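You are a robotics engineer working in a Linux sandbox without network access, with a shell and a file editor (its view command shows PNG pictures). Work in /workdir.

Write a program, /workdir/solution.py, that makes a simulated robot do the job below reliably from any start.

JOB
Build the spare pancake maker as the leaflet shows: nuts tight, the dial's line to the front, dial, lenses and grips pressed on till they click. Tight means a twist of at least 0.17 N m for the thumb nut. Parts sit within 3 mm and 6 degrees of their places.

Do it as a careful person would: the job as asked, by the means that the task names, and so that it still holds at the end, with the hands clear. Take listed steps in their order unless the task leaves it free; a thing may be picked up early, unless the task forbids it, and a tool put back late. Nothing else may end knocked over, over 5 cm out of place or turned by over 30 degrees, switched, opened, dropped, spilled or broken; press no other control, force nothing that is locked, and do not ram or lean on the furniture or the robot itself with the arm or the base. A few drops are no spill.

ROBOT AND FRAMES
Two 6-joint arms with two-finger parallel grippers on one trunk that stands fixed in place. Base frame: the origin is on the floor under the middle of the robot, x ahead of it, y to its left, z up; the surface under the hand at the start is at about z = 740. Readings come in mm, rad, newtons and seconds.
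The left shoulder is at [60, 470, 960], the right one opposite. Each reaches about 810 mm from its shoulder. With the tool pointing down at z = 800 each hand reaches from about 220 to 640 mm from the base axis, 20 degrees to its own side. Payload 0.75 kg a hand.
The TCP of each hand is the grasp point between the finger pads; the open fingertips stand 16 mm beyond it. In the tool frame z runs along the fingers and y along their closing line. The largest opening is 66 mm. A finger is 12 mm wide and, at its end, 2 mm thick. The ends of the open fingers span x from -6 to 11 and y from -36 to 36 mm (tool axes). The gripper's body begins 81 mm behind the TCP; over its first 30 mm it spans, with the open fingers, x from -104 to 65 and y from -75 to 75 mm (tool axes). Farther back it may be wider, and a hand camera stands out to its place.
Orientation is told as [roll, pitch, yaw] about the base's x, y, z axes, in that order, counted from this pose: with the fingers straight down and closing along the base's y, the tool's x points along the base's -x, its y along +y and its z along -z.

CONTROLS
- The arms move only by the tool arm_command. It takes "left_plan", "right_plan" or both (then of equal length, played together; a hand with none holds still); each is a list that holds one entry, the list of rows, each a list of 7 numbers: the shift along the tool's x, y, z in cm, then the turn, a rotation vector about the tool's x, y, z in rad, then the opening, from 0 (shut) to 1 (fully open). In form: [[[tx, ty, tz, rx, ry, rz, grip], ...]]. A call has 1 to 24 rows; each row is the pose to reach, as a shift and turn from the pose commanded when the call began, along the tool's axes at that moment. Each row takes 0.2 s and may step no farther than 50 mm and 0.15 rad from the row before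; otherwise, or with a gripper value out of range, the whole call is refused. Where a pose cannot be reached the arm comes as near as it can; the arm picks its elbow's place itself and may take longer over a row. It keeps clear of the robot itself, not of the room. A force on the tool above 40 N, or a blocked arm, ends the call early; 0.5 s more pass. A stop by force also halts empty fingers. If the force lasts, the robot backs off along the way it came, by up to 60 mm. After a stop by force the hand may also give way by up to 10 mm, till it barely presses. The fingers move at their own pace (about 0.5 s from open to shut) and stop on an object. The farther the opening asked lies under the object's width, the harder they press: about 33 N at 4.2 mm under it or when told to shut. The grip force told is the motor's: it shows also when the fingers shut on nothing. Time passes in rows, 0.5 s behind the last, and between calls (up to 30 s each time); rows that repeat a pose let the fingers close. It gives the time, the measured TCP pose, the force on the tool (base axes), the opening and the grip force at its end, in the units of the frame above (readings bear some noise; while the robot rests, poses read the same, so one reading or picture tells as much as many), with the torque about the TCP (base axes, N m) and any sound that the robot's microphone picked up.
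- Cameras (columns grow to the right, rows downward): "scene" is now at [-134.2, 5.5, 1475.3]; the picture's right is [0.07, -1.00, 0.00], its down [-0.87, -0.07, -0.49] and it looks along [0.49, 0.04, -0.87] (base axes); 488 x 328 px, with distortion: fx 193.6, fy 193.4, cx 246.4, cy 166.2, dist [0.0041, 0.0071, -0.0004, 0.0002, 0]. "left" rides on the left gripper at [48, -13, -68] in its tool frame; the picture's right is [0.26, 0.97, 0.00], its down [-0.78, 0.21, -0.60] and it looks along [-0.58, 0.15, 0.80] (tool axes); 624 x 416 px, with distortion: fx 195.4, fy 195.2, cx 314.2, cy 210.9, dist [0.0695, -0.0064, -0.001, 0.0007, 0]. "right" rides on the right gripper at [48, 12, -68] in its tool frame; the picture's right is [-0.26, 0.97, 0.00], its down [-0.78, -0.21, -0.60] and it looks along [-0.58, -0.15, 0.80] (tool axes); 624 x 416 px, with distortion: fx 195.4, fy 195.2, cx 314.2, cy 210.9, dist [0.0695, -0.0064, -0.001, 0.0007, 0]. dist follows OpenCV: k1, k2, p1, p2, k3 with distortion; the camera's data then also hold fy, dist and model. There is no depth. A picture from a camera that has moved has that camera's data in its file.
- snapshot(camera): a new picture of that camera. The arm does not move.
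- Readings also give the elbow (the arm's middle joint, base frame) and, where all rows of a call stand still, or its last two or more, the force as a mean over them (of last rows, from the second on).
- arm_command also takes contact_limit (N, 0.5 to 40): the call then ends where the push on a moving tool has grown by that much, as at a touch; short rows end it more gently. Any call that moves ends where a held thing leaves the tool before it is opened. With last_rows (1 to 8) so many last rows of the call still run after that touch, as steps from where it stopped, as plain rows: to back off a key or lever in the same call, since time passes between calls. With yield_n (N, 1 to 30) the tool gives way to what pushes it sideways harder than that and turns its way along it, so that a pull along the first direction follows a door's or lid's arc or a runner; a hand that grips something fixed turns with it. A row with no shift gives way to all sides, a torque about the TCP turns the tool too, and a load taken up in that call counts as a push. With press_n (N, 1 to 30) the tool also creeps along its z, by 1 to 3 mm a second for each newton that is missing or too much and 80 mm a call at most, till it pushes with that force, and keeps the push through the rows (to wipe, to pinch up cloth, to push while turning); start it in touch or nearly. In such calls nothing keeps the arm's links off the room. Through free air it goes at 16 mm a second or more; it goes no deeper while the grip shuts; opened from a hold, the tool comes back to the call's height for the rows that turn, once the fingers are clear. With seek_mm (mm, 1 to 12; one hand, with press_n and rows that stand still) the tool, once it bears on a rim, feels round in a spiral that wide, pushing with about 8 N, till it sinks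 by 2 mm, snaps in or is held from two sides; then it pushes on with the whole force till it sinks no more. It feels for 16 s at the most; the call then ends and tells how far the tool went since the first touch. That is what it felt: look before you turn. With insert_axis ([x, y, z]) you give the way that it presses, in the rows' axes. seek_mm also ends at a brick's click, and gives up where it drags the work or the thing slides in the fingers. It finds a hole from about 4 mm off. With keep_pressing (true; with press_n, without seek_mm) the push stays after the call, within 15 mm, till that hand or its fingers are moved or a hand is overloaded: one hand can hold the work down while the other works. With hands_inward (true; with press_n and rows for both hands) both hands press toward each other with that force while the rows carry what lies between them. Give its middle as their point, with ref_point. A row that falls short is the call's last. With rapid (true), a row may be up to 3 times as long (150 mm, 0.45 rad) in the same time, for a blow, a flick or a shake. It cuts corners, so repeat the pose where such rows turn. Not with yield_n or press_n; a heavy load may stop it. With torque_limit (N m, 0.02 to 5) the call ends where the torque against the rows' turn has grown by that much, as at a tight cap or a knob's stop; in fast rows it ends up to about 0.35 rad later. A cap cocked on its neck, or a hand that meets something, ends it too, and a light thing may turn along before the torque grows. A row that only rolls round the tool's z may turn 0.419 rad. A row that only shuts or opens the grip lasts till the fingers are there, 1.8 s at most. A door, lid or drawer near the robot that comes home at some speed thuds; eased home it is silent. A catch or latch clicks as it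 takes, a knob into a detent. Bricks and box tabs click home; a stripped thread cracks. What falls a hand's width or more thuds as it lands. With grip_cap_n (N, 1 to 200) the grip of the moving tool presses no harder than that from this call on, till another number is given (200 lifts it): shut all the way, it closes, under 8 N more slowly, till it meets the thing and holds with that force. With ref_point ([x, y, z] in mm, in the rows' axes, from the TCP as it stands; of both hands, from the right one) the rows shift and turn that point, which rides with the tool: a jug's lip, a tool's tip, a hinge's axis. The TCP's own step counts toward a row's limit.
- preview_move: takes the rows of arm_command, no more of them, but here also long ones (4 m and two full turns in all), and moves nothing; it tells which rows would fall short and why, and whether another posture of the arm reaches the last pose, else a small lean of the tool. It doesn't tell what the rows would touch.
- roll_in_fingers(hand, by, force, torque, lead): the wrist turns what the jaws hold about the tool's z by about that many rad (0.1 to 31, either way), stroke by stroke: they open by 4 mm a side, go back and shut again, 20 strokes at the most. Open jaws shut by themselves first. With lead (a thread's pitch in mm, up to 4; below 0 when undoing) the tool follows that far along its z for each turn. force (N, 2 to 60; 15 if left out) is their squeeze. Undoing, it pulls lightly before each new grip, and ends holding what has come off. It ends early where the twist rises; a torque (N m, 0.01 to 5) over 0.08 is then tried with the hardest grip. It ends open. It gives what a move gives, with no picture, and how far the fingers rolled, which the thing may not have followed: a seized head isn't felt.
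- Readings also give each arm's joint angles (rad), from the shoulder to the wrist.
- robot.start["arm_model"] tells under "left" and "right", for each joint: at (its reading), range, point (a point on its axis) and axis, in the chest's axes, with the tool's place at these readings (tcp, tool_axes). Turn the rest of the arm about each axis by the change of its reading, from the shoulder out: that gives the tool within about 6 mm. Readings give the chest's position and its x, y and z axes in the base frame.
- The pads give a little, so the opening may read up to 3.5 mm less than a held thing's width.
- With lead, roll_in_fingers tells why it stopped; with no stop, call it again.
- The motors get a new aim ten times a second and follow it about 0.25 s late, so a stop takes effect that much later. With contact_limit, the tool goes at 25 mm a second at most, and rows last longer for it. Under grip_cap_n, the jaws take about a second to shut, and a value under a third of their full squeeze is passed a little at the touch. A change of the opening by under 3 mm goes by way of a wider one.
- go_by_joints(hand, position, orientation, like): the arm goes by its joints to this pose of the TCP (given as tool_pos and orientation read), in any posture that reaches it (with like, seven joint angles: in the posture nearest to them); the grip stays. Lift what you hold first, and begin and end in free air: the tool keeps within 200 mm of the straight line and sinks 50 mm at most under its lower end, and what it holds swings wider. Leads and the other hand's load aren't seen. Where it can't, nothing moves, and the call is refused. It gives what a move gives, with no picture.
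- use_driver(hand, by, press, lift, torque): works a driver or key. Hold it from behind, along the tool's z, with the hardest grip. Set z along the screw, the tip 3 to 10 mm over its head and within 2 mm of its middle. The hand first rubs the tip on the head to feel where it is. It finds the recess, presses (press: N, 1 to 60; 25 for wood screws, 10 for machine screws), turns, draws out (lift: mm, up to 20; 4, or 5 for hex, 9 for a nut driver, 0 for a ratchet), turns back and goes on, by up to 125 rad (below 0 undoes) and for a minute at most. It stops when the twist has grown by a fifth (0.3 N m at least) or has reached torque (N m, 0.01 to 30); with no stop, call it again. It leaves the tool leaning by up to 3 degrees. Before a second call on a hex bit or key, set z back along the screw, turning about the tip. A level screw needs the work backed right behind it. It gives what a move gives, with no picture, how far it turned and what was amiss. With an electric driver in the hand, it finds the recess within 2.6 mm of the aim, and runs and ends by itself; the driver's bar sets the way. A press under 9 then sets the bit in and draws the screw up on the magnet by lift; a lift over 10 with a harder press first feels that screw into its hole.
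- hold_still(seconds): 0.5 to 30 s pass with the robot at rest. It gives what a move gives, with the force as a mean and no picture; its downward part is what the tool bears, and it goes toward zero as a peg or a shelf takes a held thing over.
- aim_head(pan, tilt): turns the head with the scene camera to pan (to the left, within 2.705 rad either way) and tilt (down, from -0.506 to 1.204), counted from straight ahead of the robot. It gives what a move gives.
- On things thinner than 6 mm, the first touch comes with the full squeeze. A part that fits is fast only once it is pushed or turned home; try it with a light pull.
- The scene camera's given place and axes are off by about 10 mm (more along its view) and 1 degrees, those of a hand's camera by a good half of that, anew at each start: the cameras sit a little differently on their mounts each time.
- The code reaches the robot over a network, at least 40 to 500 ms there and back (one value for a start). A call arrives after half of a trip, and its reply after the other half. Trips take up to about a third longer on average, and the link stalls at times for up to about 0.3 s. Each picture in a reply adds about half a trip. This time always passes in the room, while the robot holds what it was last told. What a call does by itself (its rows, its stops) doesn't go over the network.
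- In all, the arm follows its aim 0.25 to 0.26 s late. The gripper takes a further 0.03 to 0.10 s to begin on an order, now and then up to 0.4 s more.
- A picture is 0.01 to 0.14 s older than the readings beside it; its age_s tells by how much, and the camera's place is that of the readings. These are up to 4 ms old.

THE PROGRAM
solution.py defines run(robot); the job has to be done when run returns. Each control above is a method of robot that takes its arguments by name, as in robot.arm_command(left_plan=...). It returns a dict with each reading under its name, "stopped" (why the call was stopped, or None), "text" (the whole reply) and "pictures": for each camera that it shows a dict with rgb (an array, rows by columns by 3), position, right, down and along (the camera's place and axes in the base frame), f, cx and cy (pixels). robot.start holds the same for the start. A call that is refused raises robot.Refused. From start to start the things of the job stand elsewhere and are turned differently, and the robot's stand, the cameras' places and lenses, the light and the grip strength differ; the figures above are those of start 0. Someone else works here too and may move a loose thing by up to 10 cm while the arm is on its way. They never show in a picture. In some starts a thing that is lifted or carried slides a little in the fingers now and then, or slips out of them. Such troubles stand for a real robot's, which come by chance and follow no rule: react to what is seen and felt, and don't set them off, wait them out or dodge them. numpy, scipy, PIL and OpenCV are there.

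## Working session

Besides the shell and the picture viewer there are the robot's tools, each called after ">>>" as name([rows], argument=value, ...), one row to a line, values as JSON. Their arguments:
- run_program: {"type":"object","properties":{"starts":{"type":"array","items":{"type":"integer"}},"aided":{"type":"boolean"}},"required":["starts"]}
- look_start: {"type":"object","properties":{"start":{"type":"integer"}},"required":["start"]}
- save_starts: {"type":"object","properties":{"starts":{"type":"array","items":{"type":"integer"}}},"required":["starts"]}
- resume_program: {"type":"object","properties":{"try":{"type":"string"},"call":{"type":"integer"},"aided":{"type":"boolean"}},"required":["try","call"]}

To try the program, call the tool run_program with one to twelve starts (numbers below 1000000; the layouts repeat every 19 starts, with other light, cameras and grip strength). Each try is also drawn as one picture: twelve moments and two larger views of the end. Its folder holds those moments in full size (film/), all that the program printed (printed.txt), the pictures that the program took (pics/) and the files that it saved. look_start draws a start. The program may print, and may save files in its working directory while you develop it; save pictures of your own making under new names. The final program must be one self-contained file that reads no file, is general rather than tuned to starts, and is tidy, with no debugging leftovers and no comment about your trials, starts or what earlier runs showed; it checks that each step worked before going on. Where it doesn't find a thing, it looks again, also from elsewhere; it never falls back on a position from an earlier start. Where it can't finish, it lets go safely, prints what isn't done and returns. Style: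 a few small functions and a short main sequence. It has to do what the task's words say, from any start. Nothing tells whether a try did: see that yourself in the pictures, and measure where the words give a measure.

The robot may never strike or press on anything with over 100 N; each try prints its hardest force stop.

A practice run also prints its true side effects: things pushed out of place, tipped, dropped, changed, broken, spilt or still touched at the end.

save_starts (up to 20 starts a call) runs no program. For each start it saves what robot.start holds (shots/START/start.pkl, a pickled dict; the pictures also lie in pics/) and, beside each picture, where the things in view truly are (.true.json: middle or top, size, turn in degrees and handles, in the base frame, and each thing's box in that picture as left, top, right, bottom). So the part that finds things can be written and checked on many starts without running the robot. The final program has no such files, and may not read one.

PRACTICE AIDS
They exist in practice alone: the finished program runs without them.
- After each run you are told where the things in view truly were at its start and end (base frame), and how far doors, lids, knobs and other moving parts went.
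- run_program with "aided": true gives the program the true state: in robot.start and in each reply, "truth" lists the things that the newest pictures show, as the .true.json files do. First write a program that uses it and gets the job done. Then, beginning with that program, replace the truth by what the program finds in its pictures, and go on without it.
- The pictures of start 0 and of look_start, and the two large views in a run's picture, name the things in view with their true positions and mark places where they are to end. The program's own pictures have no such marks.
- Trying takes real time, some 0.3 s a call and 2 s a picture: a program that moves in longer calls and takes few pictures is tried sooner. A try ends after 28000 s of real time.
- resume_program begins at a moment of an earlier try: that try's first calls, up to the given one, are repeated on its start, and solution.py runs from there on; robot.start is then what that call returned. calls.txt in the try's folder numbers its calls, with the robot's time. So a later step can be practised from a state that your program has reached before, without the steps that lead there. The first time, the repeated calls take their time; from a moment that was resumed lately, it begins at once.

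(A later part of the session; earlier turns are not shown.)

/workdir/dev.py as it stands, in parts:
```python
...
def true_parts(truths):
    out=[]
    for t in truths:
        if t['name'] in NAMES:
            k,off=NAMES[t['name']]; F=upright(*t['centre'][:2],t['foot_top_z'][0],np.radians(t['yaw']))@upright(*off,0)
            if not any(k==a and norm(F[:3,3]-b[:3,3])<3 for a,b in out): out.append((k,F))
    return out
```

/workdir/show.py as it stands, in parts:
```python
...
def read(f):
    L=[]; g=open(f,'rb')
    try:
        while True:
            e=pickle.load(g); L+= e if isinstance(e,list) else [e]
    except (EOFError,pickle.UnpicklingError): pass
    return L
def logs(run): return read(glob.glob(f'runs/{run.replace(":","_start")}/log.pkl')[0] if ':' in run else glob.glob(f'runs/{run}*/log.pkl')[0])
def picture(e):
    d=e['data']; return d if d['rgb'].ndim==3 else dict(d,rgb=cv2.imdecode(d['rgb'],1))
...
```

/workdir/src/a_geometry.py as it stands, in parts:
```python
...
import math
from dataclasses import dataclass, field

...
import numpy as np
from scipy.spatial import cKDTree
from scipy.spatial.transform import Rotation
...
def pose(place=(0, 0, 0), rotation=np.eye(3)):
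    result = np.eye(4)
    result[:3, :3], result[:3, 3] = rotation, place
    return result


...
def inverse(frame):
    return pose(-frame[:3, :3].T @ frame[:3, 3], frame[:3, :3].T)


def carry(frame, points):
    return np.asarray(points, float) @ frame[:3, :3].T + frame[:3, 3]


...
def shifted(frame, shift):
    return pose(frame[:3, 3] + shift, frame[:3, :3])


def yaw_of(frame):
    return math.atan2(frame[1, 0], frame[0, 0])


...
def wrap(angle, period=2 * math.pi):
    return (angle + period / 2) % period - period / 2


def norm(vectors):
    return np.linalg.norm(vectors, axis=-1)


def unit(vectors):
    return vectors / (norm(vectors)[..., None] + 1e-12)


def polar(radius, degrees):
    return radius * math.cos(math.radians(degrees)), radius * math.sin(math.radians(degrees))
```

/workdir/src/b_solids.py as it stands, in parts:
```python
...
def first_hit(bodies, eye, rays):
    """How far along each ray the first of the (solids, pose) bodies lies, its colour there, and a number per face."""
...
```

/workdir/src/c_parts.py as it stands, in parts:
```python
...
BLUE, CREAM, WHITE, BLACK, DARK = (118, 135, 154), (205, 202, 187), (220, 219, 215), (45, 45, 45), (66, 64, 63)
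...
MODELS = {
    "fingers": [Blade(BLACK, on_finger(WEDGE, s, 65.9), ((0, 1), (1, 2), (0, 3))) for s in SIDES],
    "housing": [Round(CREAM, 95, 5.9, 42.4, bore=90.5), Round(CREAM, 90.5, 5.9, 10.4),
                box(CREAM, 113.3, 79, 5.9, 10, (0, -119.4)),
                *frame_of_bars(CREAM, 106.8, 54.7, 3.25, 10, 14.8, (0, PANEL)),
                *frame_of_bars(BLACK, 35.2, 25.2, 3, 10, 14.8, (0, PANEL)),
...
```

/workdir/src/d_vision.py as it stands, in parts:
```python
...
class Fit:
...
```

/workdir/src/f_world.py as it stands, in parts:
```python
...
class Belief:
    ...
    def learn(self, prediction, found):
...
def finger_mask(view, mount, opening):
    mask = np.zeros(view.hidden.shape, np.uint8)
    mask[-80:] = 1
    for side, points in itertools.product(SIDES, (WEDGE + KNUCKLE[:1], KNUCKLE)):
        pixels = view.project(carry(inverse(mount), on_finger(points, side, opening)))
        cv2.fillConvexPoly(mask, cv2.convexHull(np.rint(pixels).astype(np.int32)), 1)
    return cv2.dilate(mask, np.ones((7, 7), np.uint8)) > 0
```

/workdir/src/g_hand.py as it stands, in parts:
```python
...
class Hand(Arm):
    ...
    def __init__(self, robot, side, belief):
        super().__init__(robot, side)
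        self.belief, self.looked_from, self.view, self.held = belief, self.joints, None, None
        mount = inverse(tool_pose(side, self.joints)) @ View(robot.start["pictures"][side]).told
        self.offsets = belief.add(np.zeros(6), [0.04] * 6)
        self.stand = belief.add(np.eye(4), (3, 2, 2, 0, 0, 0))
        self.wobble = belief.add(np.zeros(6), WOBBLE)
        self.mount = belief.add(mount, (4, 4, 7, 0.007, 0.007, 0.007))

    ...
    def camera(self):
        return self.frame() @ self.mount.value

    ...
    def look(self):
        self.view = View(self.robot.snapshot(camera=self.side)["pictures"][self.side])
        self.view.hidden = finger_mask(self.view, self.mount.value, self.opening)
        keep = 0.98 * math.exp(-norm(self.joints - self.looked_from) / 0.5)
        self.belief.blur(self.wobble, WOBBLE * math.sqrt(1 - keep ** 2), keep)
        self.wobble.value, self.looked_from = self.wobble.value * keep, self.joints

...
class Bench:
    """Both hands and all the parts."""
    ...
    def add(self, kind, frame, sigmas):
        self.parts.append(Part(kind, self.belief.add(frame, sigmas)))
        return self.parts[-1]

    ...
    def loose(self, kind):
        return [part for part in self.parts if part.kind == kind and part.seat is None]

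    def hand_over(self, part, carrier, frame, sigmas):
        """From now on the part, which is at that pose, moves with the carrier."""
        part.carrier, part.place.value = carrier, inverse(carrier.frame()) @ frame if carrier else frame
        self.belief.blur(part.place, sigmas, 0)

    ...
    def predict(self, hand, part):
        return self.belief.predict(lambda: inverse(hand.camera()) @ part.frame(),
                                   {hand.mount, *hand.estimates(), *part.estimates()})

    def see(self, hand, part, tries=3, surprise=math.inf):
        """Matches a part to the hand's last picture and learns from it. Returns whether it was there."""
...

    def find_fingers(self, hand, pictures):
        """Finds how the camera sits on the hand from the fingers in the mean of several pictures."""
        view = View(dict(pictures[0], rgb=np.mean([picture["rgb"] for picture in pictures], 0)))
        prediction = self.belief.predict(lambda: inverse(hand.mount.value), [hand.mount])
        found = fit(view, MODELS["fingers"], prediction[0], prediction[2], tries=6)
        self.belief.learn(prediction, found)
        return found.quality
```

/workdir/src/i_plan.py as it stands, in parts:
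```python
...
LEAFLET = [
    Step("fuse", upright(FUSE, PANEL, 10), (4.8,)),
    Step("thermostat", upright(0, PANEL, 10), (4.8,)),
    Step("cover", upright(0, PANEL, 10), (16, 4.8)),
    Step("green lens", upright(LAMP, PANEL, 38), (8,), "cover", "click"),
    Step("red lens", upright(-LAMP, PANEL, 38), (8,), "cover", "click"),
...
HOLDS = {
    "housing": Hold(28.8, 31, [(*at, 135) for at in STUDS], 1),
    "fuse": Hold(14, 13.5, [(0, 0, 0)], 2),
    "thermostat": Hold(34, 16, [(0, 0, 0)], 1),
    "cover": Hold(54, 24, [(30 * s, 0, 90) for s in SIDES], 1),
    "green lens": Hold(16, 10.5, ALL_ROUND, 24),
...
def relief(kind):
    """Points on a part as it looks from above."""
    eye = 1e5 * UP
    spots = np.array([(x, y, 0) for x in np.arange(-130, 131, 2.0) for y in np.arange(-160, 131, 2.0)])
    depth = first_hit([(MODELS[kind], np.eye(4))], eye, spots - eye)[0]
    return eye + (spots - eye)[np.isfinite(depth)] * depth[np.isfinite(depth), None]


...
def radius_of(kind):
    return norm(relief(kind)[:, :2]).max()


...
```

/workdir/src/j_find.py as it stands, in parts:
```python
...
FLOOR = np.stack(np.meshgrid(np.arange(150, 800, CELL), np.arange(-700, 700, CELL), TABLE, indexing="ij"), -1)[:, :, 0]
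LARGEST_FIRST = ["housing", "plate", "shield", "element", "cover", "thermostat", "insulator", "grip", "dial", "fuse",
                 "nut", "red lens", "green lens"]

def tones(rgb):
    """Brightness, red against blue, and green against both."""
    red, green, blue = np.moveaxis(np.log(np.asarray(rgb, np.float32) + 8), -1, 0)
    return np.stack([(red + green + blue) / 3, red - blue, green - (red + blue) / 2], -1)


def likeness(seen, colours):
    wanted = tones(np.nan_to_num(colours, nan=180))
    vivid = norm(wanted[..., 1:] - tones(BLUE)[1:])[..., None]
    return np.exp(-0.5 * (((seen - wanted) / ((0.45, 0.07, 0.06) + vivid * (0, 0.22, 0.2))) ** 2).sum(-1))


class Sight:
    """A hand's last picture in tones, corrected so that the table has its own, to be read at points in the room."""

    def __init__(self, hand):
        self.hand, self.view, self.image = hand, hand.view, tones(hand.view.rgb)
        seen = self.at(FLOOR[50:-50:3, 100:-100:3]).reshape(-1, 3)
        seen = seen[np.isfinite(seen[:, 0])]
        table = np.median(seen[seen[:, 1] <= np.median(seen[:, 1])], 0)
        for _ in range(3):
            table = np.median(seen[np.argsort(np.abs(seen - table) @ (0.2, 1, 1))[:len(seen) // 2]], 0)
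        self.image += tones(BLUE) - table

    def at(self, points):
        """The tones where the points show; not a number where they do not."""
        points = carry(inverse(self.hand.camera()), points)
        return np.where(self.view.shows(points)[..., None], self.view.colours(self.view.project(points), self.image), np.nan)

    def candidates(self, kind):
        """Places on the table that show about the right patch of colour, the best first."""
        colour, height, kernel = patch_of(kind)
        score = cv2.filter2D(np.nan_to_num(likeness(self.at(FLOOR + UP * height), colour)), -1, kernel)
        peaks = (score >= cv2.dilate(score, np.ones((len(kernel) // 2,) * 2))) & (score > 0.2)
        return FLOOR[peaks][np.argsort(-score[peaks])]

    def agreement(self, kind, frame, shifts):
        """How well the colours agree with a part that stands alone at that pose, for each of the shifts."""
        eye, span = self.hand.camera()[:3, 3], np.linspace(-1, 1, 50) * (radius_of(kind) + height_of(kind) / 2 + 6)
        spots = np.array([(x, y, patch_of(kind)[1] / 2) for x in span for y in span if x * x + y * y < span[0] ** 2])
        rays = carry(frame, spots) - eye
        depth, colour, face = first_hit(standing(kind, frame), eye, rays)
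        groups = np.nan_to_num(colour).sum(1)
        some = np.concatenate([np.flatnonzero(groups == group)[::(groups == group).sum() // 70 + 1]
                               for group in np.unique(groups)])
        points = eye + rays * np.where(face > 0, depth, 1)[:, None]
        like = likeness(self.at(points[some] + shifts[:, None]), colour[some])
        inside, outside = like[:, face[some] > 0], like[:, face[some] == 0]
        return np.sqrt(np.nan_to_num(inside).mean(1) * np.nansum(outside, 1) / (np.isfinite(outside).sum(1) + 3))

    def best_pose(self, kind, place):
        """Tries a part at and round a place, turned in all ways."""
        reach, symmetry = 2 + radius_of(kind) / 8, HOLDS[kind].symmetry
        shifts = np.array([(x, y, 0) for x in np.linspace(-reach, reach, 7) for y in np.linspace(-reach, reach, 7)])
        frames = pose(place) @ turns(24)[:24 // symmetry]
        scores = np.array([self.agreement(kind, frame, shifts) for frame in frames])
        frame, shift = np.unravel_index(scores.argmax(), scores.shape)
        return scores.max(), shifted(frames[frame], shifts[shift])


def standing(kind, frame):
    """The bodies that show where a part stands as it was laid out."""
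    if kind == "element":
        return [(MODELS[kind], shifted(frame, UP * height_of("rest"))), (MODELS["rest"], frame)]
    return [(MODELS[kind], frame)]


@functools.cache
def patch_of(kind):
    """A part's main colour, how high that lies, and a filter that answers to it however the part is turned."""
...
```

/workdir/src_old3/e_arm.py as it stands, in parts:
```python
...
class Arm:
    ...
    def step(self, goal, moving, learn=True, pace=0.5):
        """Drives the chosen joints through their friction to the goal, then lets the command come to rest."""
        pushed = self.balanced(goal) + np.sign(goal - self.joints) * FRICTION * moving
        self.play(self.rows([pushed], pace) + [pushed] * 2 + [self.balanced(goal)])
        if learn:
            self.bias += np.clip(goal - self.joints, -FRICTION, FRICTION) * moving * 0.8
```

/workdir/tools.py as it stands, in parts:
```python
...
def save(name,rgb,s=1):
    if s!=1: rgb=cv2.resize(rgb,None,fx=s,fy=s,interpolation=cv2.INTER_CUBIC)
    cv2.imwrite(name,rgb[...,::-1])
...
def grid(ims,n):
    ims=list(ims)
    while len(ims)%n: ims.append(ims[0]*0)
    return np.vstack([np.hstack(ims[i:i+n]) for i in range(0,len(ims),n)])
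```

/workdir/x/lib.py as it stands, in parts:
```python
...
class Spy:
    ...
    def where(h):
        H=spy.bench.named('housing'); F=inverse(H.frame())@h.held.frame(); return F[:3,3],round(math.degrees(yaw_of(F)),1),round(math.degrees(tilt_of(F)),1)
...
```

>>> run_program(starts=[22,27,30,35,20,24,32,37], aided=true)

```text
start 22: the program ran to its end; ended at 57 s after 33 calls; force stops 0; side effects: none; picture: runs/017_start22/film.png
truly, at the start (base frame, mm): pancake maker housing middle [450.0, 71.0, 769.0], turned -178.0 degrees; thermostat middle [318.0, 449.0, 760.0], turned 3.0 degrees; heat fuse middle [385.0, 524.0, 748.0], turned -2.0 degrees; control cover middle [296.0, 353.0, 758.0], turned -107.0 degrees; heat shield middle [576.0, 321.0, 752.0], turned 31.0 degrees; insulator middle [336.0, -265.0, 753.0], turned 81.0 degrees; insulator middle [388.0, -104.0, 753.0], turned -76.0 degrees; insulator middle [315.0, -201.0, 753.0], turned -78.0 degrees; heating element middle [492.0, 533.0, 764.0], turned -86.0 degrees; hot plate middle [532.0, -282.0, 755.0], turned -166.0 degrees; heat dial middle [441.0, 252.0, 748.0], turned -154.0 degrees; red lens middle [279.0, 241.0, 748.0], turned -116.0 degrees; green lens middle [355.0, 247.0, 748.0], turned -140.0 degrees; thumb nut middle [284.0, 107.0, 747.0], turned -56.0 degrees; handle grip middle [297.0, -62.0, 757.0], turned -1.0 degrees; thumb nut middle [315.0, 30.0, 747.0], turned -72.0 degrees
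truly, at the end (base frame, mm): pancake maker housing middle [450.0, 71.0, 769.0], turned -178.0 degrees; thermostat middle [318.0, 449.0, 760.0], turned 3.0 degrees; heat fuse middle [385.0, 524.0, 748.0], turned -2.0 degrees; control cover middle [296.0, 353.0, 758.0], turned -107.0 degrees; heat shield middle [576.0, 321.0, 752.0], turned 31.0 degrees; insulator middle [336.0, -265.0, 753.0], turned 81.0 degrees; insulator middle [388.0, -104.0, 753.0], turned -76.0 degrees; insulator middle [315.0, -201.0, 753.0], turned -78.0 degrees; heating element middle [492.0, 533.0, 764.0], turned -86.0 degrees; hot plate middle [532.0, -282.0, 755.0], turned -166.0 degrees; heat dial middle [441.0, 252.0, 748.0], turned -154.0 degrees; red lens middle [279.0, 241.0, 748.0], turned -116.0 degrees; green lens middle [355.0, 247.0, 748.0], turned -140.0 degrees; thumb nut middle [284.0, 107.0, 747.0], turned -56.0 degrees; handle grip middle [297.0, -62.0, 757.0], turned -1.0 degrees; thumb nut middle [315.0, 30.0, 747.0], turned -72.0 degrees

start 27: the program ran to its end; ended at 63 s after 33 calls; force stops 0; side effects: none; picture: runs/017_start27/film.png
truly, at the start (base frame, mm): pancake maker housing middle [524.0, 13.0, 769.0], turned -2.0 degrees; thermostat middle [376.0, 401.0, 760.0], turned -68.0 degrees; heat fuse middle [451.0, 521.0, 748.0], turned -89.0 degrees; control cover middle [312.0, 268.0, 758.0], turned -81.0 degrees; heat shield middle [517.0, 238.0, 752.0], turned -89.0 degrees; insulator middle [336.0, -341.0, 753.0], turned -84.0 degrees; insulator middle [268.0, 10.0, 753.0], turned -67.0 degrees; insulator middle [377.0, -183.0, 753.0], turned -151.0 degrees; heating element middle [550.0, 390.0, 764.0], turned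 -90.0 degrees; hot plate middle [535.0, -292.0, 755.0], turned -98.0 degrees; heat dial middle [404.0, 219.0, 748.0], turned -10.0 degrees; red lens middle [312.0, 140.0, 748.0], turned 72.0 degrees; green lens middle [297.0, 69.0, 748.0], turned 37.0 degrees; thumb nut middle [383.0, -4.0, 747.0], turned -69.0 degrees; handle grip middle [375.0, -72.0, 757.0], turned 92.0 degrees; thumb nut middle [332.0, -49.0, 747.0], turned 7.0 degrees
truly, at the end (base frame, mm): pancake maker housing middle [524.0, 13.0, 769.0], turned -2.0 degrees; thermostat middle [376.0, 401.0, 760.0], turned -68.0 degrees; heat fuse middle [451.0, 521.0, 748.0], turned -89.0 degrees; control cover middle [312.0, 268.0, 758.0], turned -81.0 degrees; heat shield middle [517.0, 238.0, 752.0], turned -89.0 degrees; insulator middle [336.0, -341.0, 753.0], turned -84.0 degrees; insulator middle [268.0, 10.0, 753.0], turned -67.0 degrees; insulator middle [377.0, -183.0, 753.0], turned -151.0 degrees; heating element middle [550.0, 390.0, 764.0], turned -90.0 degrees; hot plate middle [535.0, -292.0, 755.0], turned -98.0 degrees; heat dial middle [404.0, 219.0, 748.0], turned -10.0 degrees; red lens middle [312.0, 140.0, 748.0], turned 72.0 degrees; thumb nut middle [383.0, -4.0, 747.0], turned -69.0 degrees; handle grip middle [375.0, -72.0, 757.0], turned 92.0 degrees; thumb nut middle [332.0, -49.0, 747.0], turned 7.0 degrees; handle grip middle [295.0, -176.0, 757.0], turned -120.0 degrees

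start 30: the program ran to its end; ended at 65 s after 33 calls; force stops 0; side effects: none; picture: runs/017_start30/film.png
truly, at the start (base frame, mm): pancake maker housing middle [533.0, -37.0, 769.0], turned 93.0 degrees; thermostat middle [406.0, 143.0, 760.0], turned 39.0 degrees; heat fuse middle [353.0, 216.0, 748.0], turned -122.0 degrees; control cover middle [410.0, 416.0, 758.0], turned 3.0 degrees; heat shield middle [618.0, 227.0, 752.0], turned -28.0 degrees; insulator middle [298.0, 14.0, 753.0], turned 45.0 degrees; insulator middle [483.0, -315.0, 753.0], turned -114.0 degrees; insulator middle [425.0, -197.0, 753.0], turned -77.0 degrees; heating element middle [615.0, 430.0, 764.0], turned -93.0 degrees; hot plate middle [635.0, -372.0, 755.0], turned 80.0 degrees; heat dial middle [427.0, 292.0, 748.0], turned -58.0 degrees; red lens middle [332.0, 106.0, 748.0], turned -30.0 degrees; green lens middle [364.0, 4.0, 748.0], turned 11.0 degrees; thumb nut middle [473.0, 117.0, 747.0], turned -96.0 degrees; handle grip middle [339.0, -167.0, 757.0], turned -94.0 degrees; thumb nut middle [363.0, -47.0, 747.0], turned -36.0 degrees
truly, at the end (base frame, mm): pancake maker housing middle [533.0, -37.0, 769.0], turned 93.0 degrees; thermostat middle [406.0, 143.0, 760.0], turned 39.0 degrees; heat fuse middle [353.0, 216.0, 748.0], turned -122.0 degrees; control cover middle [410.0, 416.0, 758.0], turned 3.0 degrees; heat shield middle [618.0, 227.0, 752.0], turned -28.0 degrees; insulator middle [298.0, 14.0, 753.0], turned 45.0 degrees; insulator middle [483.0, -315.0, 753.0], turned -114.0 degrees; insulator middle [425.0, -197.0, 753.0], turned -77.0 degrees; heating element middle [615.0, 430.0, 764.0], turned -93.0 degrees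; hot plate middle [635.0, -372.0, 755.0], turned 80.0 degrees; heat dial middle [427.0, 292.0, 748.0], turned -58.0 degrees; thumb nut middle [473.0, 117.0, 747.0], turned -96.0 degrees; handle grip middle [339.0, -167.0, 757.0], turned -94.0 degrees; thumb nut middle [363.0, -47.0, 747.0], turned -36.0 degrees; handle grip middle [421.0, -280.0, 757.0], turned -58.0 degrees; element rest middle [628.0, 429.0, 750.0], turned -93.0 degrees

start 35: the program ran to its end; ended at 56 s after 33 calls; force stops 0; side effects: none; picture: runs/017_start35/film.png
truly, at the start (base frame, mm): pancake maker housing middle [563.0, 59.0, 769.0], turned -88.0 degrees; thermostat middle [509.0, 460.0, 760.0], turned -59.0 degrees; heat fuse middle [433.0, 216.0, 748.0], turned 85.0 degrees; control cover middle [351.0, 386.0, 758.0], turned -44.0 degrees; heat shield middle [597.0, 267.0, 752.0], turned -101.0 degrees; insulator middle [366.0, 48.0, 753.0], turned 114.0 degrees; insulator middle [419.0, -83.0, 753.0], turned -119.0 degrees; insulator middle [344.0, -286.0, 753.0], turned 100.0 degrees; heating element middle [649.0, 460.0, 764.0], turned -74.0 degrees; hot plate middle [549.0, -290.0, 755.0], turned 76.0 degrees; heat dial middle [471.0, 362.0, 748.0], turned -93.0 degrees; red lens middle [458.0, 260.0, 748.0], turned 174.0 degrees; green lens middle [376.0, 108.0, 748.0], turned -106.0 degrees; thumb nut middle [483.0, -80.0, 747.0], turned 88.0 degrees; handle grip middle [343.0, -75.0, 757.0], turned -124.0 degrees; thumb nut middle [370.0, -13.0, 747.0], turned -104.0 degrees
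truly, at the end (base frame, mm): pancake maker housing middle [563.0, 59.0, 769.0], turned -88.0 degrees; thermostat middle [509.0, 460.0, 760.0], turned -59.0 degrees; heat fuse middle [433.0, 216.0, 748.0], turned 85.0 degrees; control cover middle [351.0, 386.0, 758.0], turned -44.0 degrees; heat shield middle [597.0, 267.0, 752.0], turned -101.0 degrees; insulator middle [366.0, 48.0, 753.0], turned 114.0 degrees; insulator middle [419.0, -83.0, 753.0], turned -119.0 degrees; insulator middle [344.0, -286.0, 753.0], turned 100.0 degrees; heating element middle [649.0, 460.0, 764.0], turned -74.0 degrees; hot plate middle [549.0, -290.0, 755.0], turned 76.0 degrees; heat dial middle [471.0, 362.0, 748.0], turned -93.0 degrees; red lens middle [458.0, 260.0, 748.0], turned 174.0 degrees; thumb nut middle [483.0, -80.0, 747.0], turned 88.0 degrees; handle grip middle [343.0, -75.0, 757.0], turned -124.0 degrees; thumb nut middle [370.0, -13.0, 747.0], turned -104.0 degrees; handle grip middle [345.0, -128.0, 757.0], turned -18.0 degrees

start 20: the program ran to its end; ended at 61 s after 33 calls; force stops 0; side effects: none; picture: runs/017_start20/film.png
truly, at the start (base frame, mm): pancake maker housing middle [513.0, 12.0, 769.0], turned -89.0 degrees; thermostat middle [275.0, -62.0, 760.0], turned -15.0 degrees; heat fuse middle [292.0, 205.0, 748.0], turned 67.0 degrees; control cover middle [387.0, 212.0, 758.0], turned -107.0 degrees; heat shield middle [546.0, 227.0, 752.0], turned -94.0 degrees; insulator middle [618.0, -175.0, 753.0], turned -34.0 degrees; insulator middle [366.0, -171.0, 753.0], turned 159.0 degrees; insulator middle [513.0, -178.0, 753.0], turned 34.0 degrees; heating element middle [455.0, 425.0, 764.0], turned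 -79.0 degrees; hot plate middle [476.0, -331.0, 755.0], turned 175.0 degrees; heat dial middle [414.0, 311.0, 748.0], turned -57.0 degrees; red lens middle [316.0, 146.0, 748.0], turned -79.0 degrees; green lens middle [311.0, 97.0, 748.0], turned -75.0 degrees; thumb nut middle [348.0, -9.0, 747.0], turned -95.0 degrees; handle grip middle [429.0, -121.0, 757.0], turned 33.0 degrees; thumb nut middle [326.0, -60.0, 747.0], turned -75.0 degrees
truly, at the end (base frame, mm): pancake maker housing middle [513.0, 12.0, 769.0], turned -89.0 degrees; thermostat middle [275.0, -62.0, 760.0], turned -15.0 degrees; heat fuse middle [292.0, 205.0, 748.0], turned 67.0 degrees; control cover middle [387.0, 212.0, 758.0], turned -107.0 degrees; heat shield middle [546.0, 227.0, 752.0], turned -94.0 degrees; insulator middle [618.0, -175.0, 753.0], turned -34.0 degrees; insulator middle [366.0, -171.0, 753.0], turned 159.0 degrees; insulator middle [513.0, -178.0, 753.0], turned 34.0 degrees; heating element middle [455.0, 425.0, 764.0], turned -79.0 degrees; hot plate middle [476.0, -331.0, 755.0], turned 175.0 degrees; heat dial middle [414.0, 311.0, 748.0], turned -57.0 degrees; red lens middle [316.0, 146.0, 748.0], turned -79.0 degrees; thumb nut middle [348.0, -9.0, 747.0], turned -95.0 degrees; handle grip middle [429.0, -121.0, 757.0], turned 33.0 degrees; thumb nut middle [326.0, -60.0, 747.0], turned -75.0 degrees; handle grip middle [311.0, -186.0, 757.0], turned -93.0 degrees

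start 24: the program ran to its end; ended at 60 s after 33 calls; force stops 0; side effects: none; picture: runs/017_start24/film.png
truly, at the start (base frame, mm): pancake maker housing middle [561.0, 49.0, 769.0], turned -98.0 degrees; thermostat middle [421.0, 249.0, 760.0], turned 152.0 degrees; heat fuse middle [364.0, 184.0, 748.0], turned -135.0 degrees; control cover middle [349.0, 392.0, 758.0], turned 123.0 degrees; heat shield middle [564.0, 269.0, 752.0], turned -83.0 degrees; insulator middle [357.0, -337.0, 753.0], turned 91.0 degrees; insulator middle [362.0, -261.0, 753.0], turned -5.0 degrees; insulator middle [436.0, -180.0, 753.0], turned -103.0 degrees; heating element middle [647.0, 446.0, 764.0], turned -88.0 degrees; hot plate middle [581.0, -228.0, 755.0], turned -92.0 degrees; heat dial middle [436.0, 399.0, 748.0], turned -139.0 degrees; red lens middle [320.0, 149.0, 748.0], turned -71.0 degrees; green lens middle [392.0, 108.0, 748.0], turned -69.0 degrees; thumb nut middle [344.0, 55.0, 747.0], turned 145.0 degrees; handle grip middle [340.0, -127.0, 757.0], turned -111.0 degrees; thumb nut middle [358.0, -26.0, 747.0], turned 23.0 degrees
truly, at the end (base frame, mm): pancake maker housing middle [561.0, 49.0, 769.0], turned -98.0 degrees; thermostat middle [421.0, 249.0, 760.0], turned 152.0 degrees; heat fuse middle [364.0, 184.0, 748.0], turned -135.0 degrees; control cover middle [349.0, 392.0, 758.0], turned 123.0 degrees; heat shield middle [564.0, 269.0, 752.0], turned -83.0 degrees; insulator middle [357.0, -337.0, 753.0], turned 91.0 degrees; insulator middle [362.0, -261.0, 753.0], turned -5.0 degrees; insulator middle [436.0, -180.0, 753.0], turned -103.0 degrees; heating element middle [647.0, 446.0, 764.0], turned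 -88.0 degrees; hot plate middle [581.0, -228.0, 755.0], turned -92.0 degrees; heat dial middle [436.0, 399.0, 748.0], turned -139.0 degrees; thumb nut middle [344.0, 55.0, 747.0], turned 145.0 degrees; handle grip middle [340.0, -127.0, 757.0], turned -111.0 degrees; thumb nut middle [358.0, -26.0, 747.0], turned 23.0 degrees; handle grip middle [394.0, -111.0, 757.0], turned -171.0 degrees; element rest middle [660.0, 446.0, 750.0], turned -88.0 degrees

start 32: the program ran to its end; ended at 55 s after 33 calls; force stops 0; side effects: none; picture: runs/017_start32/film.png
truly, at the start (base frame, mm): pancake maker housing middle [514.0, 25.0, 769.0], turned -90.0 degrees; thermostat middle [385.0, 172.0, 760.0], turned -105.0 degrees; heat fuse middle [372.0, 299.0, 748.0], turned 137.0 degrees; control cover middle [346.0, 396.0, 758.0], turned -91.0 degrees; heat shield middle [555.0, 249.0, 752.0], turned -82.0 degrees; insulator middle [339.0, -315.0, 753.0], turned 92.0 degrees; insulator middle [262.0, -243.0, 753.0], turned 11.0 degrees; insulator middle [279.0, -308.0, 753.0], turned -151.0 degrees; heating element middle [581.0, 443.0, 764.0], turned -68.0 degrees; hot plate middle [495.0, -289.0, 755.0], turned -87.0 degrees; heat dial middle [309.0, 289.0, 748.0], turned -107.0 degrees; red lens middle [307.0, 79.0, 748.0], turned 14.0 degrees; green lens middle [337.0, 22.0, 748.0], turned -62.0 degrees; thumb nut middle [321.0, -43.0, 747.0], turned -71.0 degrees; handle grip middle [278.0, -191.0, 757.0], turned -87.0 degrees; thumb nut middle [309.0, -120.0, 747.0], turned 114.0 degrees
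truly, at the end (base frame, mm): pancake maker housing middle [514.0, 25.0, 769.0], turned -90.0 degrees; thermostat middle [385.0, 172.0, 760.0], turned -105.0 degrees; heat fuse middle [372.0, 299.0, 748.0], turned 137.0 degrees; control cover middle [346.0, 396.0, 758.0], turned -91.0 degrees; heat shield middle [555.0, 249.0, 752.0], turned -82.0 degrees; insulator middle [339.0, -315.0, 753.0], turned 92.0 degrees; insulator middle [262.0, -243.0, 753.0], turned 11.0 degrees; insulator middle [279.0, -308.0, 753.0], turned -151.0 degrees; heating element middle [581.0, 443.0, 764.0], turned -68.0 degrees; hot plate middle [495.0, -289.0, 755.0], turned -87.0 degrees; heat dial middle [309.0, 289.0, 748.0], turned -107.0 degrees; thumb nut middle [321.0, -43.0, 747.0], turned -71.0 degrees; handle grip middle [278.0, -191.0, 757.0], turned -87.0 degrees; thumb nut middle [309.0, -120.0, 747.0], turned 114.0 degrees; handle grip middle [333.0, -179.0, 757.0], turned -4.0 degrees; element rest middle [593.0, 448.0, 750.0], turned -68.0 degrees

start 37: the program ran to its end; ended at 65 s after 33 calls; force stops 0; side effects: none; picture: runs/017_start37/film.png
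truly, at the start (base frame, mm): pancake maker housing middle [513.0, 18.0, 769.0], turned -89.0 degrees; thermostat middle [414.0, 171.0, 760.0], turned -8.0 degrees; control cover middle [308.0, 221.0, 758.0], turned -94.0 degrees; heat shield middle [583.0, 214.0, 752.0], turned -98.0 degrees; insulator middle [285.0, -50.0, 753.0], turned 2.0 degrees; insulator middle [372.0, -207.0, 753.0], turned 14.0 degrees; insulator middle [303.0, -296.0, 753.0], turned -32.0 degrees; heating element middle [547.0, 394.0, 764.0], turned -96.0 degrees; hot plate middle [539.0, -285.0, 755.0], turned -95.0 degrees; heat dial middle [355.0, 325.0, 748.0], turned -86.0 degrees; red lens middle [270.0, 87.0, 748.0], turned -159.0 degrees; green lens middle [321.0, 128.0, 748.0], turned -115.0 degrees; thumb nut middle [301.0, 2.0, 747.0], turned 31.0 degrees; handle grip middle [374.0, -143.0, 757.0], turned 104.0 degrees; thumb nut middle [355.0, 9.0, 747.0], turned -90.0 degrees; handle grip middle [422.0, -113.0, 757.0], turned -96.0 degrees
truly, at the end (base frame, mm): pancake maker housing middle [513.0, 18.0, 769.0], turned -89.0 degrees; thermostat middle [414.0, 171.0, 760.0], turned -8.0 degrees; heat fuse middle [534.0, 517.0, 748.0], turned -35.0 degrees; control cover middle [308.0, 221.0, 758.0], turned -94.0 degrees; heat shield middle [583.0, 214.0, 752.0], turned -98.0 degrees; insulator middle [285.0, -50.0, 753.0], turned 2.0 degrees; insulator middle [372.0, -207.0, 753.0], turned 14.0 degrees; insulator middle [303.0, -296.0, 753.0], turned -32.0 degrees; heating element middle [547.0, 394.0, 764.0], turned -96.0 degrees; hot plate middle [539.0, -285.0, 755.0], turned -95.0 degrees; heat dial middle [355.0, 325.0, 748.0], turned -86.0 degrees; thumb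 nut middle [301.0, 2.0, 747.0], turned 31.0 degrees; handle grip middle [374.0, -143.0, 757.0], turned 104.0 degrees; thumb nut middle [355.0, 9.0, 747.0], turned -90.0 degrees; handle grip middle [422.0, -113.0, 757.0], turned -96.0 degrees; element rest middle [560.0, 393.0, 750.0], turned -96.0 degrees
```

```bash
cd /workdir; export OMP_NUM_THREADS=1; ls src; 
cat > t26.py <<'E'
from show import *
ims=[]
for n,i in ((22,0),(30,0),(27,6),(35,6),(35,1),(24,8)):
    L=read(f'runs/017_start{n}/log.pkl'); P=[e for e in L if e['tag']=='pic']
    ims.append(picture(P[i])['rgb'][::-1,::-1][80:])
save('v/a.png',grid(ims,2))
E
python t26.py
```

```text
a_geometry.py
b_solids.py
c_parts.py
d_vision.py
e_arm.py
f_world.py
g_hand.py
i_plan.py
j_find.py
j_moves.py
k_main.py
```

View /workdir/v/a.png

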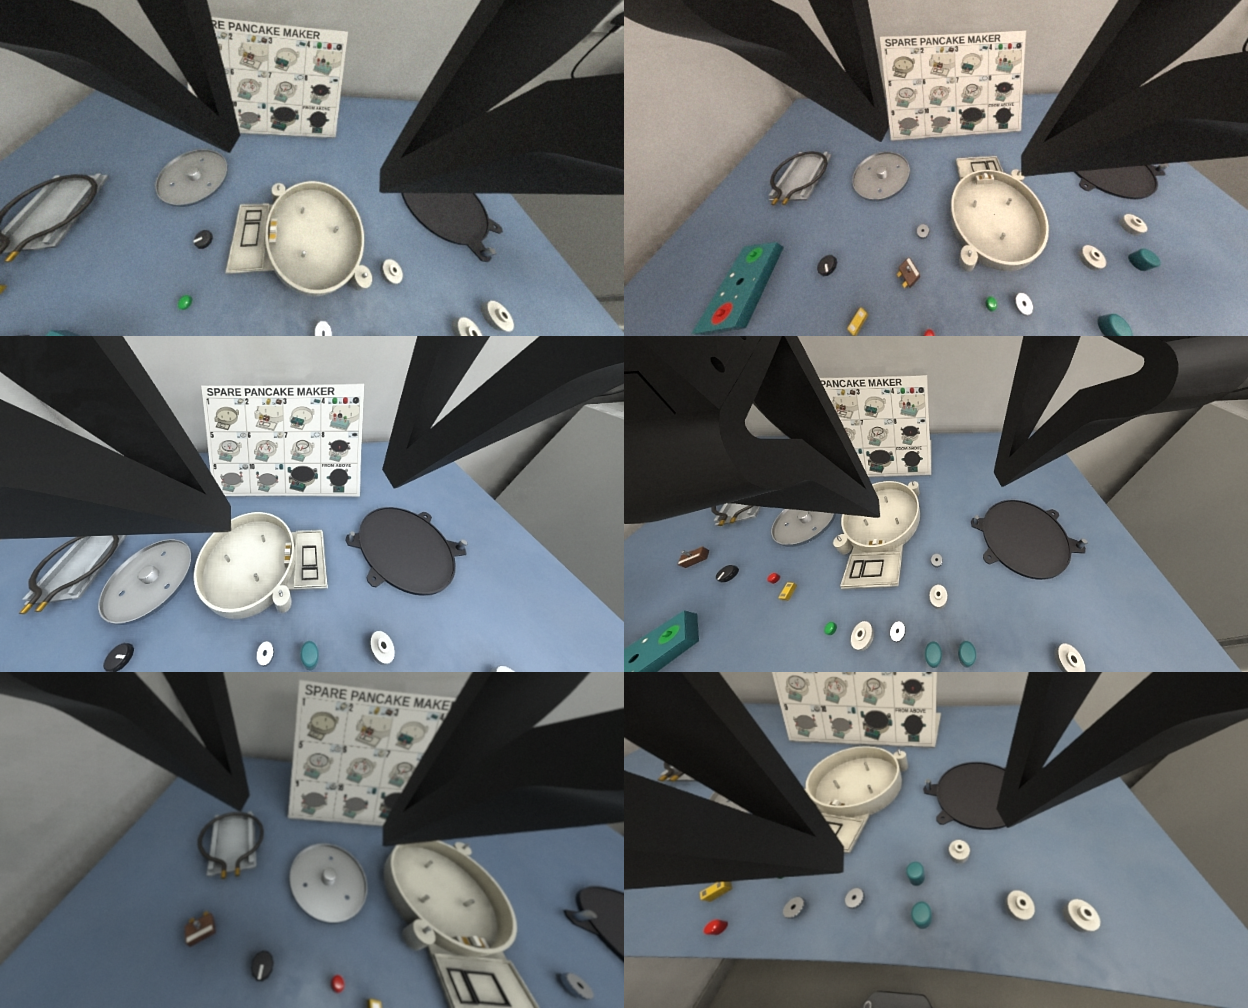

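```bash
cd /workdir; export OMP_NUM_THREADS=1
git init -q 2>/dev/null; printf 'runs/\nshots/\nv/\n*.pkl\n__pycache__/\npics/\nstart0/\nsrc_old*/\n' > .gitignore; git add -A >/dev/null 2>&1; git -c user.name=x -c user.email=x@x commit -qm ctx5 2>&1 | tail -1
mv src/j_moves.py src/k_moves.py; mv src/k_main.py src/m_main.py
python - <<'E'
p='src/j_find.py'; s=open(p).read()
a=s.index('class Sight'); b=s.index('    def at(self')
s=s[:a]+'''class Sight:
    """A hand's last picture in tones, corrected so that the table has its own, to be read at points in the room."""

    def __init__(self, hand):
        self.hand, self.view, self.image = hand, hand.view, tones(hand.view.rgb)
        if hand.cast is None:
            seen = self.at(FLOOR[50:-50:3, 100:-100:3]).reshape(-1, 3)
            seen = seen[seen[:, 1] <= np.nanmedian(seen[:, 1])]
            hand.cast = np.median(seen, 0) - tones(BLUE)
        self.image -= hand.cast

'''+s[b:]
s=s.replace('''        return scores.max(), shifted(frames[frame], shifts[shift])
''','''        return scores.max(), shifted(frames[frame], shifts[shift])

    def shows(self, kind, frame):
        """The share of a part that would show, if it is near enough to be made out."""
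        points = carry(inverse(self.hand.camera()) @ frame, relief(kind)[::3])
        return self.view.shows(points).mean() * (norm(points.mean(0)) < 400 + 2.5 * radius_of(kind))

    def bare_table(self):
        """Points on the table where nothing stands."""
        blue = (likeness(self.at(FLOOR), BLUE) > 0.5) & (norm(FLOOR - self.hand.camera()[:3, 3]) < 500)
        return FLOOR[cv2.morphologyEx(blue.astype(np.uint8), cv2.MORPH_OPEN, np.ones((9, 9))) > 0]
''')
s+='''

def missing(bench):
    wanted = Counter(["housing"] + [step.kind for step in LEAFLET])
    return wanted - Counter(part.kind for part in bench.parts)


def adopt(bench, hand, kind, frame):
    """Takes on a part whose colours show at that pose, if its edges show too."""
    part, *rest = [bench.add(name, place, (100, 100, 0.3, 0.002, 0.002, 0.1))
                   for name, (_, place) in zip((kind, "rest"), standing(kind, frame))]
    for stand in rest:
        bench.hand_over(stand, part, frame, np.zeros(6))
    prediction = bench.predict(hand, part)
    line_of_sight = unit(inverse(prediction[0])[:3, 3])
    across = (np.eye(3) - np.outer(line_of_sight, line_of_sight)) / (2 + radius_of(kind) / 15) ** 2
    bench.belief.learn(prediction, Fit(prediction[0], np.pad(across, (0, 3)), 0, 0))
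    if not bench.see(hand, part, 5):
        bench.parts = bench.parts[:bench.parts.index(part)]


def discover(bench, sight, kind):
    """Looks for parts of a kind where the known parts do not explain the picture."""
    eye, found = sight.hand.camera()[:3, 3], []

    def explained(place):
        rays = place + [(*polar(radius_of(kind) / 2, angle), patch_of(kind)[1]) for angle in range(0, 360, 45)] - eye
        return (first_hit([(MODELS[part.kind], part.frame()) for part in bench.parts], eye, rays)[2] > 0).mean() > 0.3
    for place in sight.candidates(kind):
        if len(found) < 5 and sight.shows(kind, pose(place)) > 0.6 and not explained(place):
            found.append(sight.best_pose(kind, place))
    for score, frame in sorted(found, key=lambda pair: -pair[0]):
        if score > 0.45 and missing(bench)[kind] and sight.shows(kind, frame) > 0.85 and not explained(frame[:3, 3]):
            adopt(bench, sight.hand, kind, frame)


def scan(bench, hand):
    """Matches the known parts to the hand's last picture, and looks in it for those that are missing."""
    sight = Sight(hand)
    for kind in LARGEST_FIRST:
        for part in bench.loose(kind):
            if sight.shows(kind, part.frame()) > 0.5:
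                bench.see(hand, part, 4, 40)
    for kind in LARGEST_FIRST:
        if missing(bench)[kind]:
            discover(bench, sight, kind)
    return sight
'''
open(p,'w').write(s)
p='src/a_geometry.py'; s=open(p).read()
s=s.replace('from dataclasses import dataclass, field','from collections import Counter\nfrom dataclasses import dataclass').replace('from scipy.spatial import cKDTree','from scipy.spatial import ConvexHull, cKDTree')
open(p,'w').write(s)
p='src/g_hand.py'; s=open(p).read()
s=s.replace("self.belief, self.looked_from, self.view, self.held = belief, self.joints, None, None","self.belief, self.looked_from, self.view, self.cast, self.held = belief, self.joints, None, None, None")
a=s.index('    def find_fingers')
s=s[:a]+'''    def see_fingers(self, hand):
        """Learns how the camera sits on the hand from the open fingers in its last picture."""
        hand.view.hidden[:] = False
        prediction = self.belief.predict(lambda: inverse(hand.mount.value), [hand.mount])
        found = fit(hand.view, MODELS["fingers"], prediction[0], prediction[2], tries=6)
        found.information /= 4
        self.belief.learn(prediction, found)
        hand.view.hidden = finger_mask(hand.view, hand.mount.value, hand.opening)
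        return found.quality
'''
open(p,'w').write(s)
E
cat > t27.py <<'E'
from show import *
import time
V=int(os.environ.get('V',0))
class R:
    def snapshot(s,camera): return {'pictures':{camera:s.pic}}
fit0=fit; last=[None]
def fit(*a,**k):
    last[0]=fit0(*a,**k); return last[0]
import dev; dev.fit=fit
ad=adopt
def adopt2(b,h,k,F):
    n=len(b.parts); sc=Sight(h).agreement(k,F,np.zeros((1,3)))[0]; ad(b,h,k,F); out.append(f"{'+' if len(b.parts)>n else '-'}{k[:5]}({sc:.2f},{last[0].quality:.2f})")
dev.adopt=adopt2
for run in sys.argv[1:]:
    L=logs(run); r=R(); r.start=L[0]['start']; b=Bench(r); P=[e for e in L if e['tag']=='pic'][:12]; t=time.time(); T=true_parts(sum([e['truth'] for e in L if e.get('truth')][:13],[])); fq=[]
    print('==',run)
    for e in P:
        h=b.hands[e['h']=='right']; h.joints,h.opening,r.pic=e['joints'],e['opening'],picture(e); h.look(); out=[]
        fq.append(b.see_fingers(h)); scan(b,h)
        if out and (V or any(o[0]=='-' for o in out)): print('  ',e['pic'],*[o for o in out if V or o[0]=='-'])
    bad=[]; E=[]
    for p in b.parts:
        if p.kind=='rest': continue
        F=p.frame(); G=min([G for k,G in T if k==p.kind],key=lambda G:norm(G[:3,3]-F[:3,3])); d=F[:3,3]-G[:3,3]; y=math.degrees(wrap(yaw_of(F)-yaw_of(G),2*math.pi/HOLDS[p.kind].symmetry)); E.append(d)
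        if norm(d)>12 or abs(y)>8: bad.append((p.kind,d.round(),round(y)))
    print('  missing',dict(missing(b)),'bad',bad,'err',np.median(E,0),np.std(E,0),'fq',np.min(fq).round(2),f'{time.time()-t:.0f}s',flush=True)
E
V=1 python t27.py 017:22 017:35 2>&1 | tail -30
```

```text
bash: line 121: git: command not found
== 017:22
   1 +housi(0.72,0.76) +shiel(0.68,0.70)
   2 +eleme(0.63,0.84)
   3 +cover(0.71,0.74) +therm(0.55,0.61) +insul(0.64,0.90) -insul(0.55,0.33) -insul(0.51,0.44) +grip(0.63,0.85) +grip(0.62,0.78) +dial(0.69,0.77) +nut(0.59,0.71) +nut(0.50,0.73) +red l(0.66,0.81) +green(0.66,0.92)
   4 +fuse(0.50,0.80)
   5 +plate(0.68,0.66) -insul(0.45,0.28)
   6 -insul(0.45,0.23)
   9 +insul(0.66,0.91) +insul(0.64,0.87)
  missing {} bad [('grip', array([-11., -93.,  -0.]), 4)] err [ 0.93 -4.54 -0.02] [ 2.96 20.84  0.33] fq 0.87 11s
== 017:35
   1 +housi(0.68,0.68) +plate(0.69,0.67) +shiel(0.76,0.60) +insul(0.69,0.82)
   2 +eleme(0.65,0.73) +therm(0.57,0.69) +dial(0.62,0.69) +red l(0.47,0.81)
   3 +cover(0.61,0.72) +insul(0.66,0.86) -insul(0.56,0.43) +grip(0.67,0.80) +grip(0.65,0.77) +fuse(0.47,0.64) +nut(0.67,0.73) +green(0.63,0.85)
   9 +insul(0.70,0.94) +nut(0.67,0.79)
  missing {} bad [('housing', array([  8., -12.,   0.]), -1), ('shield', array([ 11., -12.,   0.]), -1), ('element', array([ 15., -13.,  -0.]), 174), ('thermostat', array([ 15., -10.,  -0.]), 0), ('dial', array([ 13., -10.,  -0.]), 2), ('red lens', array([ 11., -10.,  -0.]), -4), ('cover', array([13., -7.,  1.]), -2), ('fuse', array([12., -9.,  0.]), 2), ('green lens', array([ 9., -8., -0.]), 6)] err [ 8.09 -9.29 -0.  ] [3.8  1.78 0.24] fq 0.78 10s
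```

```bash
cd /workdir; export OMP_NUM_THREADS=1
python - <<'E'
p='src/j_find.py'; s=open(p).read()
s=s.replace('''"thermostat", "insulator", "grip", "dial", "fuse",
                 "nut", "red lens", "green lens"]''','''"thermostat", "grip", "dial", "fuse", "nut",
                 "insulator", "red lens", "green lens"]''')
a=s.index('        groups = np.nan_to_num'); b=s.index('    def best_pose')
s=s[:a]+'''        groups = np.nan_to_num(unit(colour)) @ (1, 2, 3)
        groups = [np.flatnonzero(groups.round(3) == group) for group in np.unique(groups.round(3))]
        groups = [group[::len(group) // 90 + 1] for group in groups]
        some, weight = np.concatenate(groups), np.concatenate([[1 / (len(group) + 12)] * len(group) for group in groups])
        points = eye + rays * np.where(face > 0, depth, 1)[:, None]
        like = likeness(self.at(points[some] + shifts[:, None]), colour[some])
        weight = np.where(np.isnan(like) & (face[some] == 0), 0.05, 1) * weight
        inside, outside = ((np.nan_to_num(like) * weight)[:, group].sum(1) / (weight[:, group].sum(1) + 1e-9)
                           for group in (face[some] > 0, face[some] == 0))
        return np.sqrt(inside * outside)

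'''+s[b:]
open(p,'w').write(s)
E
sed -i 's/if norm(d)>12 or abs(y)>8/if norm(d)>25 or abs(y)>8/' t27.py
(V=1 python t27.py 017:22 017:35 017:27 017:30 > v/o1.txt 2>&1 &  V=1 python t27.py 017:20 017:24 017:32 017:37 > v/o2.txt 2>&1; wait); cat v/o1.txt v/o2.txt
```

```text
== 017:22
   1 +housi(0.63,0.76) -plate(0.46,0.32) +shiel(0.65,0.70)
   2 -plate(0.46,0.15) +eleme(0.61,0.84)
   3 +cover(0.70,0.73) +therm(0.55,0.62) +grip(0.66,0.85) +grip(0.64,0.79) +dial(0.77,0.77) +nut(0.56,0.71) +nut(0.48,0.74) +insul(0.57,0.90) +red l(0.68,0.82) +green(0.68,0.92)
   4 +fuse(0.45,0.79)
   5 +plate(0.69,0.66)
   9 +insul(0.61,0.91) +insul(0.58,0.87)
  missing {} bad [('grip', array([ -9., -92.,  -0.]), 4)] err [ 4.43 -3.53 -0.02] [ 3.47 20.81  0.31] fq 0.87 13s
== 017:35
   1 +housi(0.62,0.68) +plate(0.72,0.67) +shiel(0.66,0.54) +insul(0.60,0.82)
   2 +eleme(0.60,0.73) +therm(0.51,0.68) +dial(0.68,0.70) +red l(0.47,0.81)
   3 +cover(0.61,0.72) +grip(0.65,0.78) +grip(0.64,0.81) +nut(0.64,0.72) +insul(0.57,0.85) +green(0.64,0.84)
   4 -fuse(0.47,0.40)
   9 +nut(0.69,0.79) +insul(0.63,0.94)
  missing {'fuse': 1} bad [('shield', array([ 11., -12.,   0.]), -31), ('element', array([ 14., -14.,  -0.]), 173)] err [ 7.17 -9.19 -0.03] [3.98 1.94 0.24] fq 0.78 13s
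== 017:27
   1 +housi(0.66,0.76) +plate(0.73,0.75) +shiel(0.69,0.62) +eleme(0.74,0.87)
   2 +fuse(0.57,0.89)
   3 +cover(0.67,0.86) +therm(0.60,0.68) +grip(0.77,0.89) +dial(0.75,0.83) +nut(0.76,0.74) +nut(0.71,0.74) +insul(0.65,0.94) +red l(0.66,0.82) +green(0.62,0.85)
   8 -insul(0.48,0.34)
   9 +grip(0.68,0.62) +insul(0.78,0.94) +insul(0.69,0.93)
  missing {} bad [('shield', array([  0., -15.,   1.]), -42)] err [ -2.07 -13.23  -0.12] [2.74 1.33 0.39] fq 0.83 13s
== 017:30
   1 +housi(0.58,0.75) -plate(0.51,0.17) +shiel(0.68,0.67) +cover(0.69,0.84) +therm(0.67,0.74)
   2 -plate(0.45,0.14) +eleme(0.73,0.83) +nut(0.59,0.72)
   3 +dial(0.80,0.82) +nut(0.65,0.73) +red l(0.56,0.82) +green(0.64,0.86)
   6 +fuse(0.49,0.84)
   7 +plate(0.73,0.72)
   8 +insul(0.65,0.92)
   9 +grip(0.78,0.92) +grip(0.70,0.86) +insul(0.63,0.95) +insul(0.51,0.95)
  missing {} bad [('shield', array([ 3., -3.,  1.]), 33)] err [ 3.21 -2.09  0.  ] [0.43 0.48 0.32] fq 0.79 12s
== 017:20
   1 +housi(0.59,0.81) +plate(0.70,0.73) +shiel(0.71,0.61) +eleme(0.77,0.85) +cover(0.73,0.76)
   3 +therm(0.66,0.70) +dial(0.75,0.83) +fuse(0.49,0.77) +nut(0.68,0.78) +nut(0.67,0.75) +red l(0.56,0.81) +green(0.57,0.85)
   8 +insul(0.72,0.94) +insul(0.69,0.95)
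   9 +grip(0.83,0.91) +grip(0.69,0.65) +insul(0.69,0.91)
  missing {} bad [('shield', array([ 2., -5.,  0.]), -37)] err [ 1.35 -4.59  0.  ] [0.73 0.41 0.42] fq 0.86 13s
== 017:24
   1 -housi(0.57,0.01) +housi(0.54,0.70) -plate(0.52,0.12) +shiel(0.71,0.61)
   2 +eleme(0.68,0.69)
   3 +cover(0.67,0.82) +therm(0.69,0.74) +grip(0.72,0.82) +dial(0.78,0.69) +nut(0.63,0.68) +nut(0.52,0.69) +red l(0.56,0.75) +green(0.64,0.80)
   4 +fuse(0.48,0.72)
   7 +plate(0.77,0.68) +grip(0.56,0.81)
   9 +insul(0.69,0.92) +insul(0.66,0.92) +insul(0.66,0.92)
  missing {} bad [('dial', array([-5., 13.,  0.]), -9), ('plate', array([16., 20., -0.]), 2)] err [ 6.   13.39 -0.  ] [7.53 2.95 0.23] fq 0.75 14s
== 017:32
   1 +housi(0.57,0.77) +plate(0.74,0.71) +shiel(0.71,0.55)
   2 +eleme(0.70,0.64)
   3 +cover(0.76,0.79) +therm(0.67,0.72) +dial(0.84,0.71) +fuse(0.49,0.79) +nut(0.57,0.66) +nut(0.56,0.57) +red l(0.52,0.76) +green(0.57,0.83)
   6 -insul(0.46,0.24)
   7 +grip(0.51,0.76)
   9 +grip(0.53,0.73) +insul(0.64,0.88) +insul(0.53,0.87) +insul(0.49,0.87)
  missing {} bad [('shield', array([ 3., 17.,  0.]), -50), ('element', array([-2., 18., -0.]), -175)] err [ 9.51 11.24 -0.02] [6.52 2.87 0.21] fq 0.86 11s
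== 017:37
   1 -housi(0.53,0.25) -housi(0.53,0.18) -plate(0.52,0.17) +shiel(0.68,0.52) +eleme(0.70,0.73) +therm(0.65,0.74)
   2 -housi(0.53,0.02) -housi(0.44,0.13) -housi(0.35,0.15) -plate(0.46,0.06) +fuse(0.49,0.74)
   3 -housi(0.48,0.25) +cover(0.72,0.71) +dial(0.81,0.68) +nut(0.60,0.69) +insul(0.53,0.83) +green(0.58,0.68)
   4 -housi(0.53,0.02)
   5 -housi(0.41,0.23) -insul(0.50,0.48) +red l(0.45,0.70)
   6 -housi(0.54,0.03) -housi(0.53,0.04) -insul(0.49,0.31)
   7 +housi(0.59,0.78) +plate(0.72,0.73) +grip(0.70,0.78) +grip(0.68,0.64)
   9 +nut(0.73,0.78) +insul(0.63,0.91) +insul(0.54,0.92)
  missing {} bad [('shield', array([1., 8., 0.]), -59)] err [2.19 5.26 0.03] [1.94 1.02 0.35] fq 0.86 20s
```

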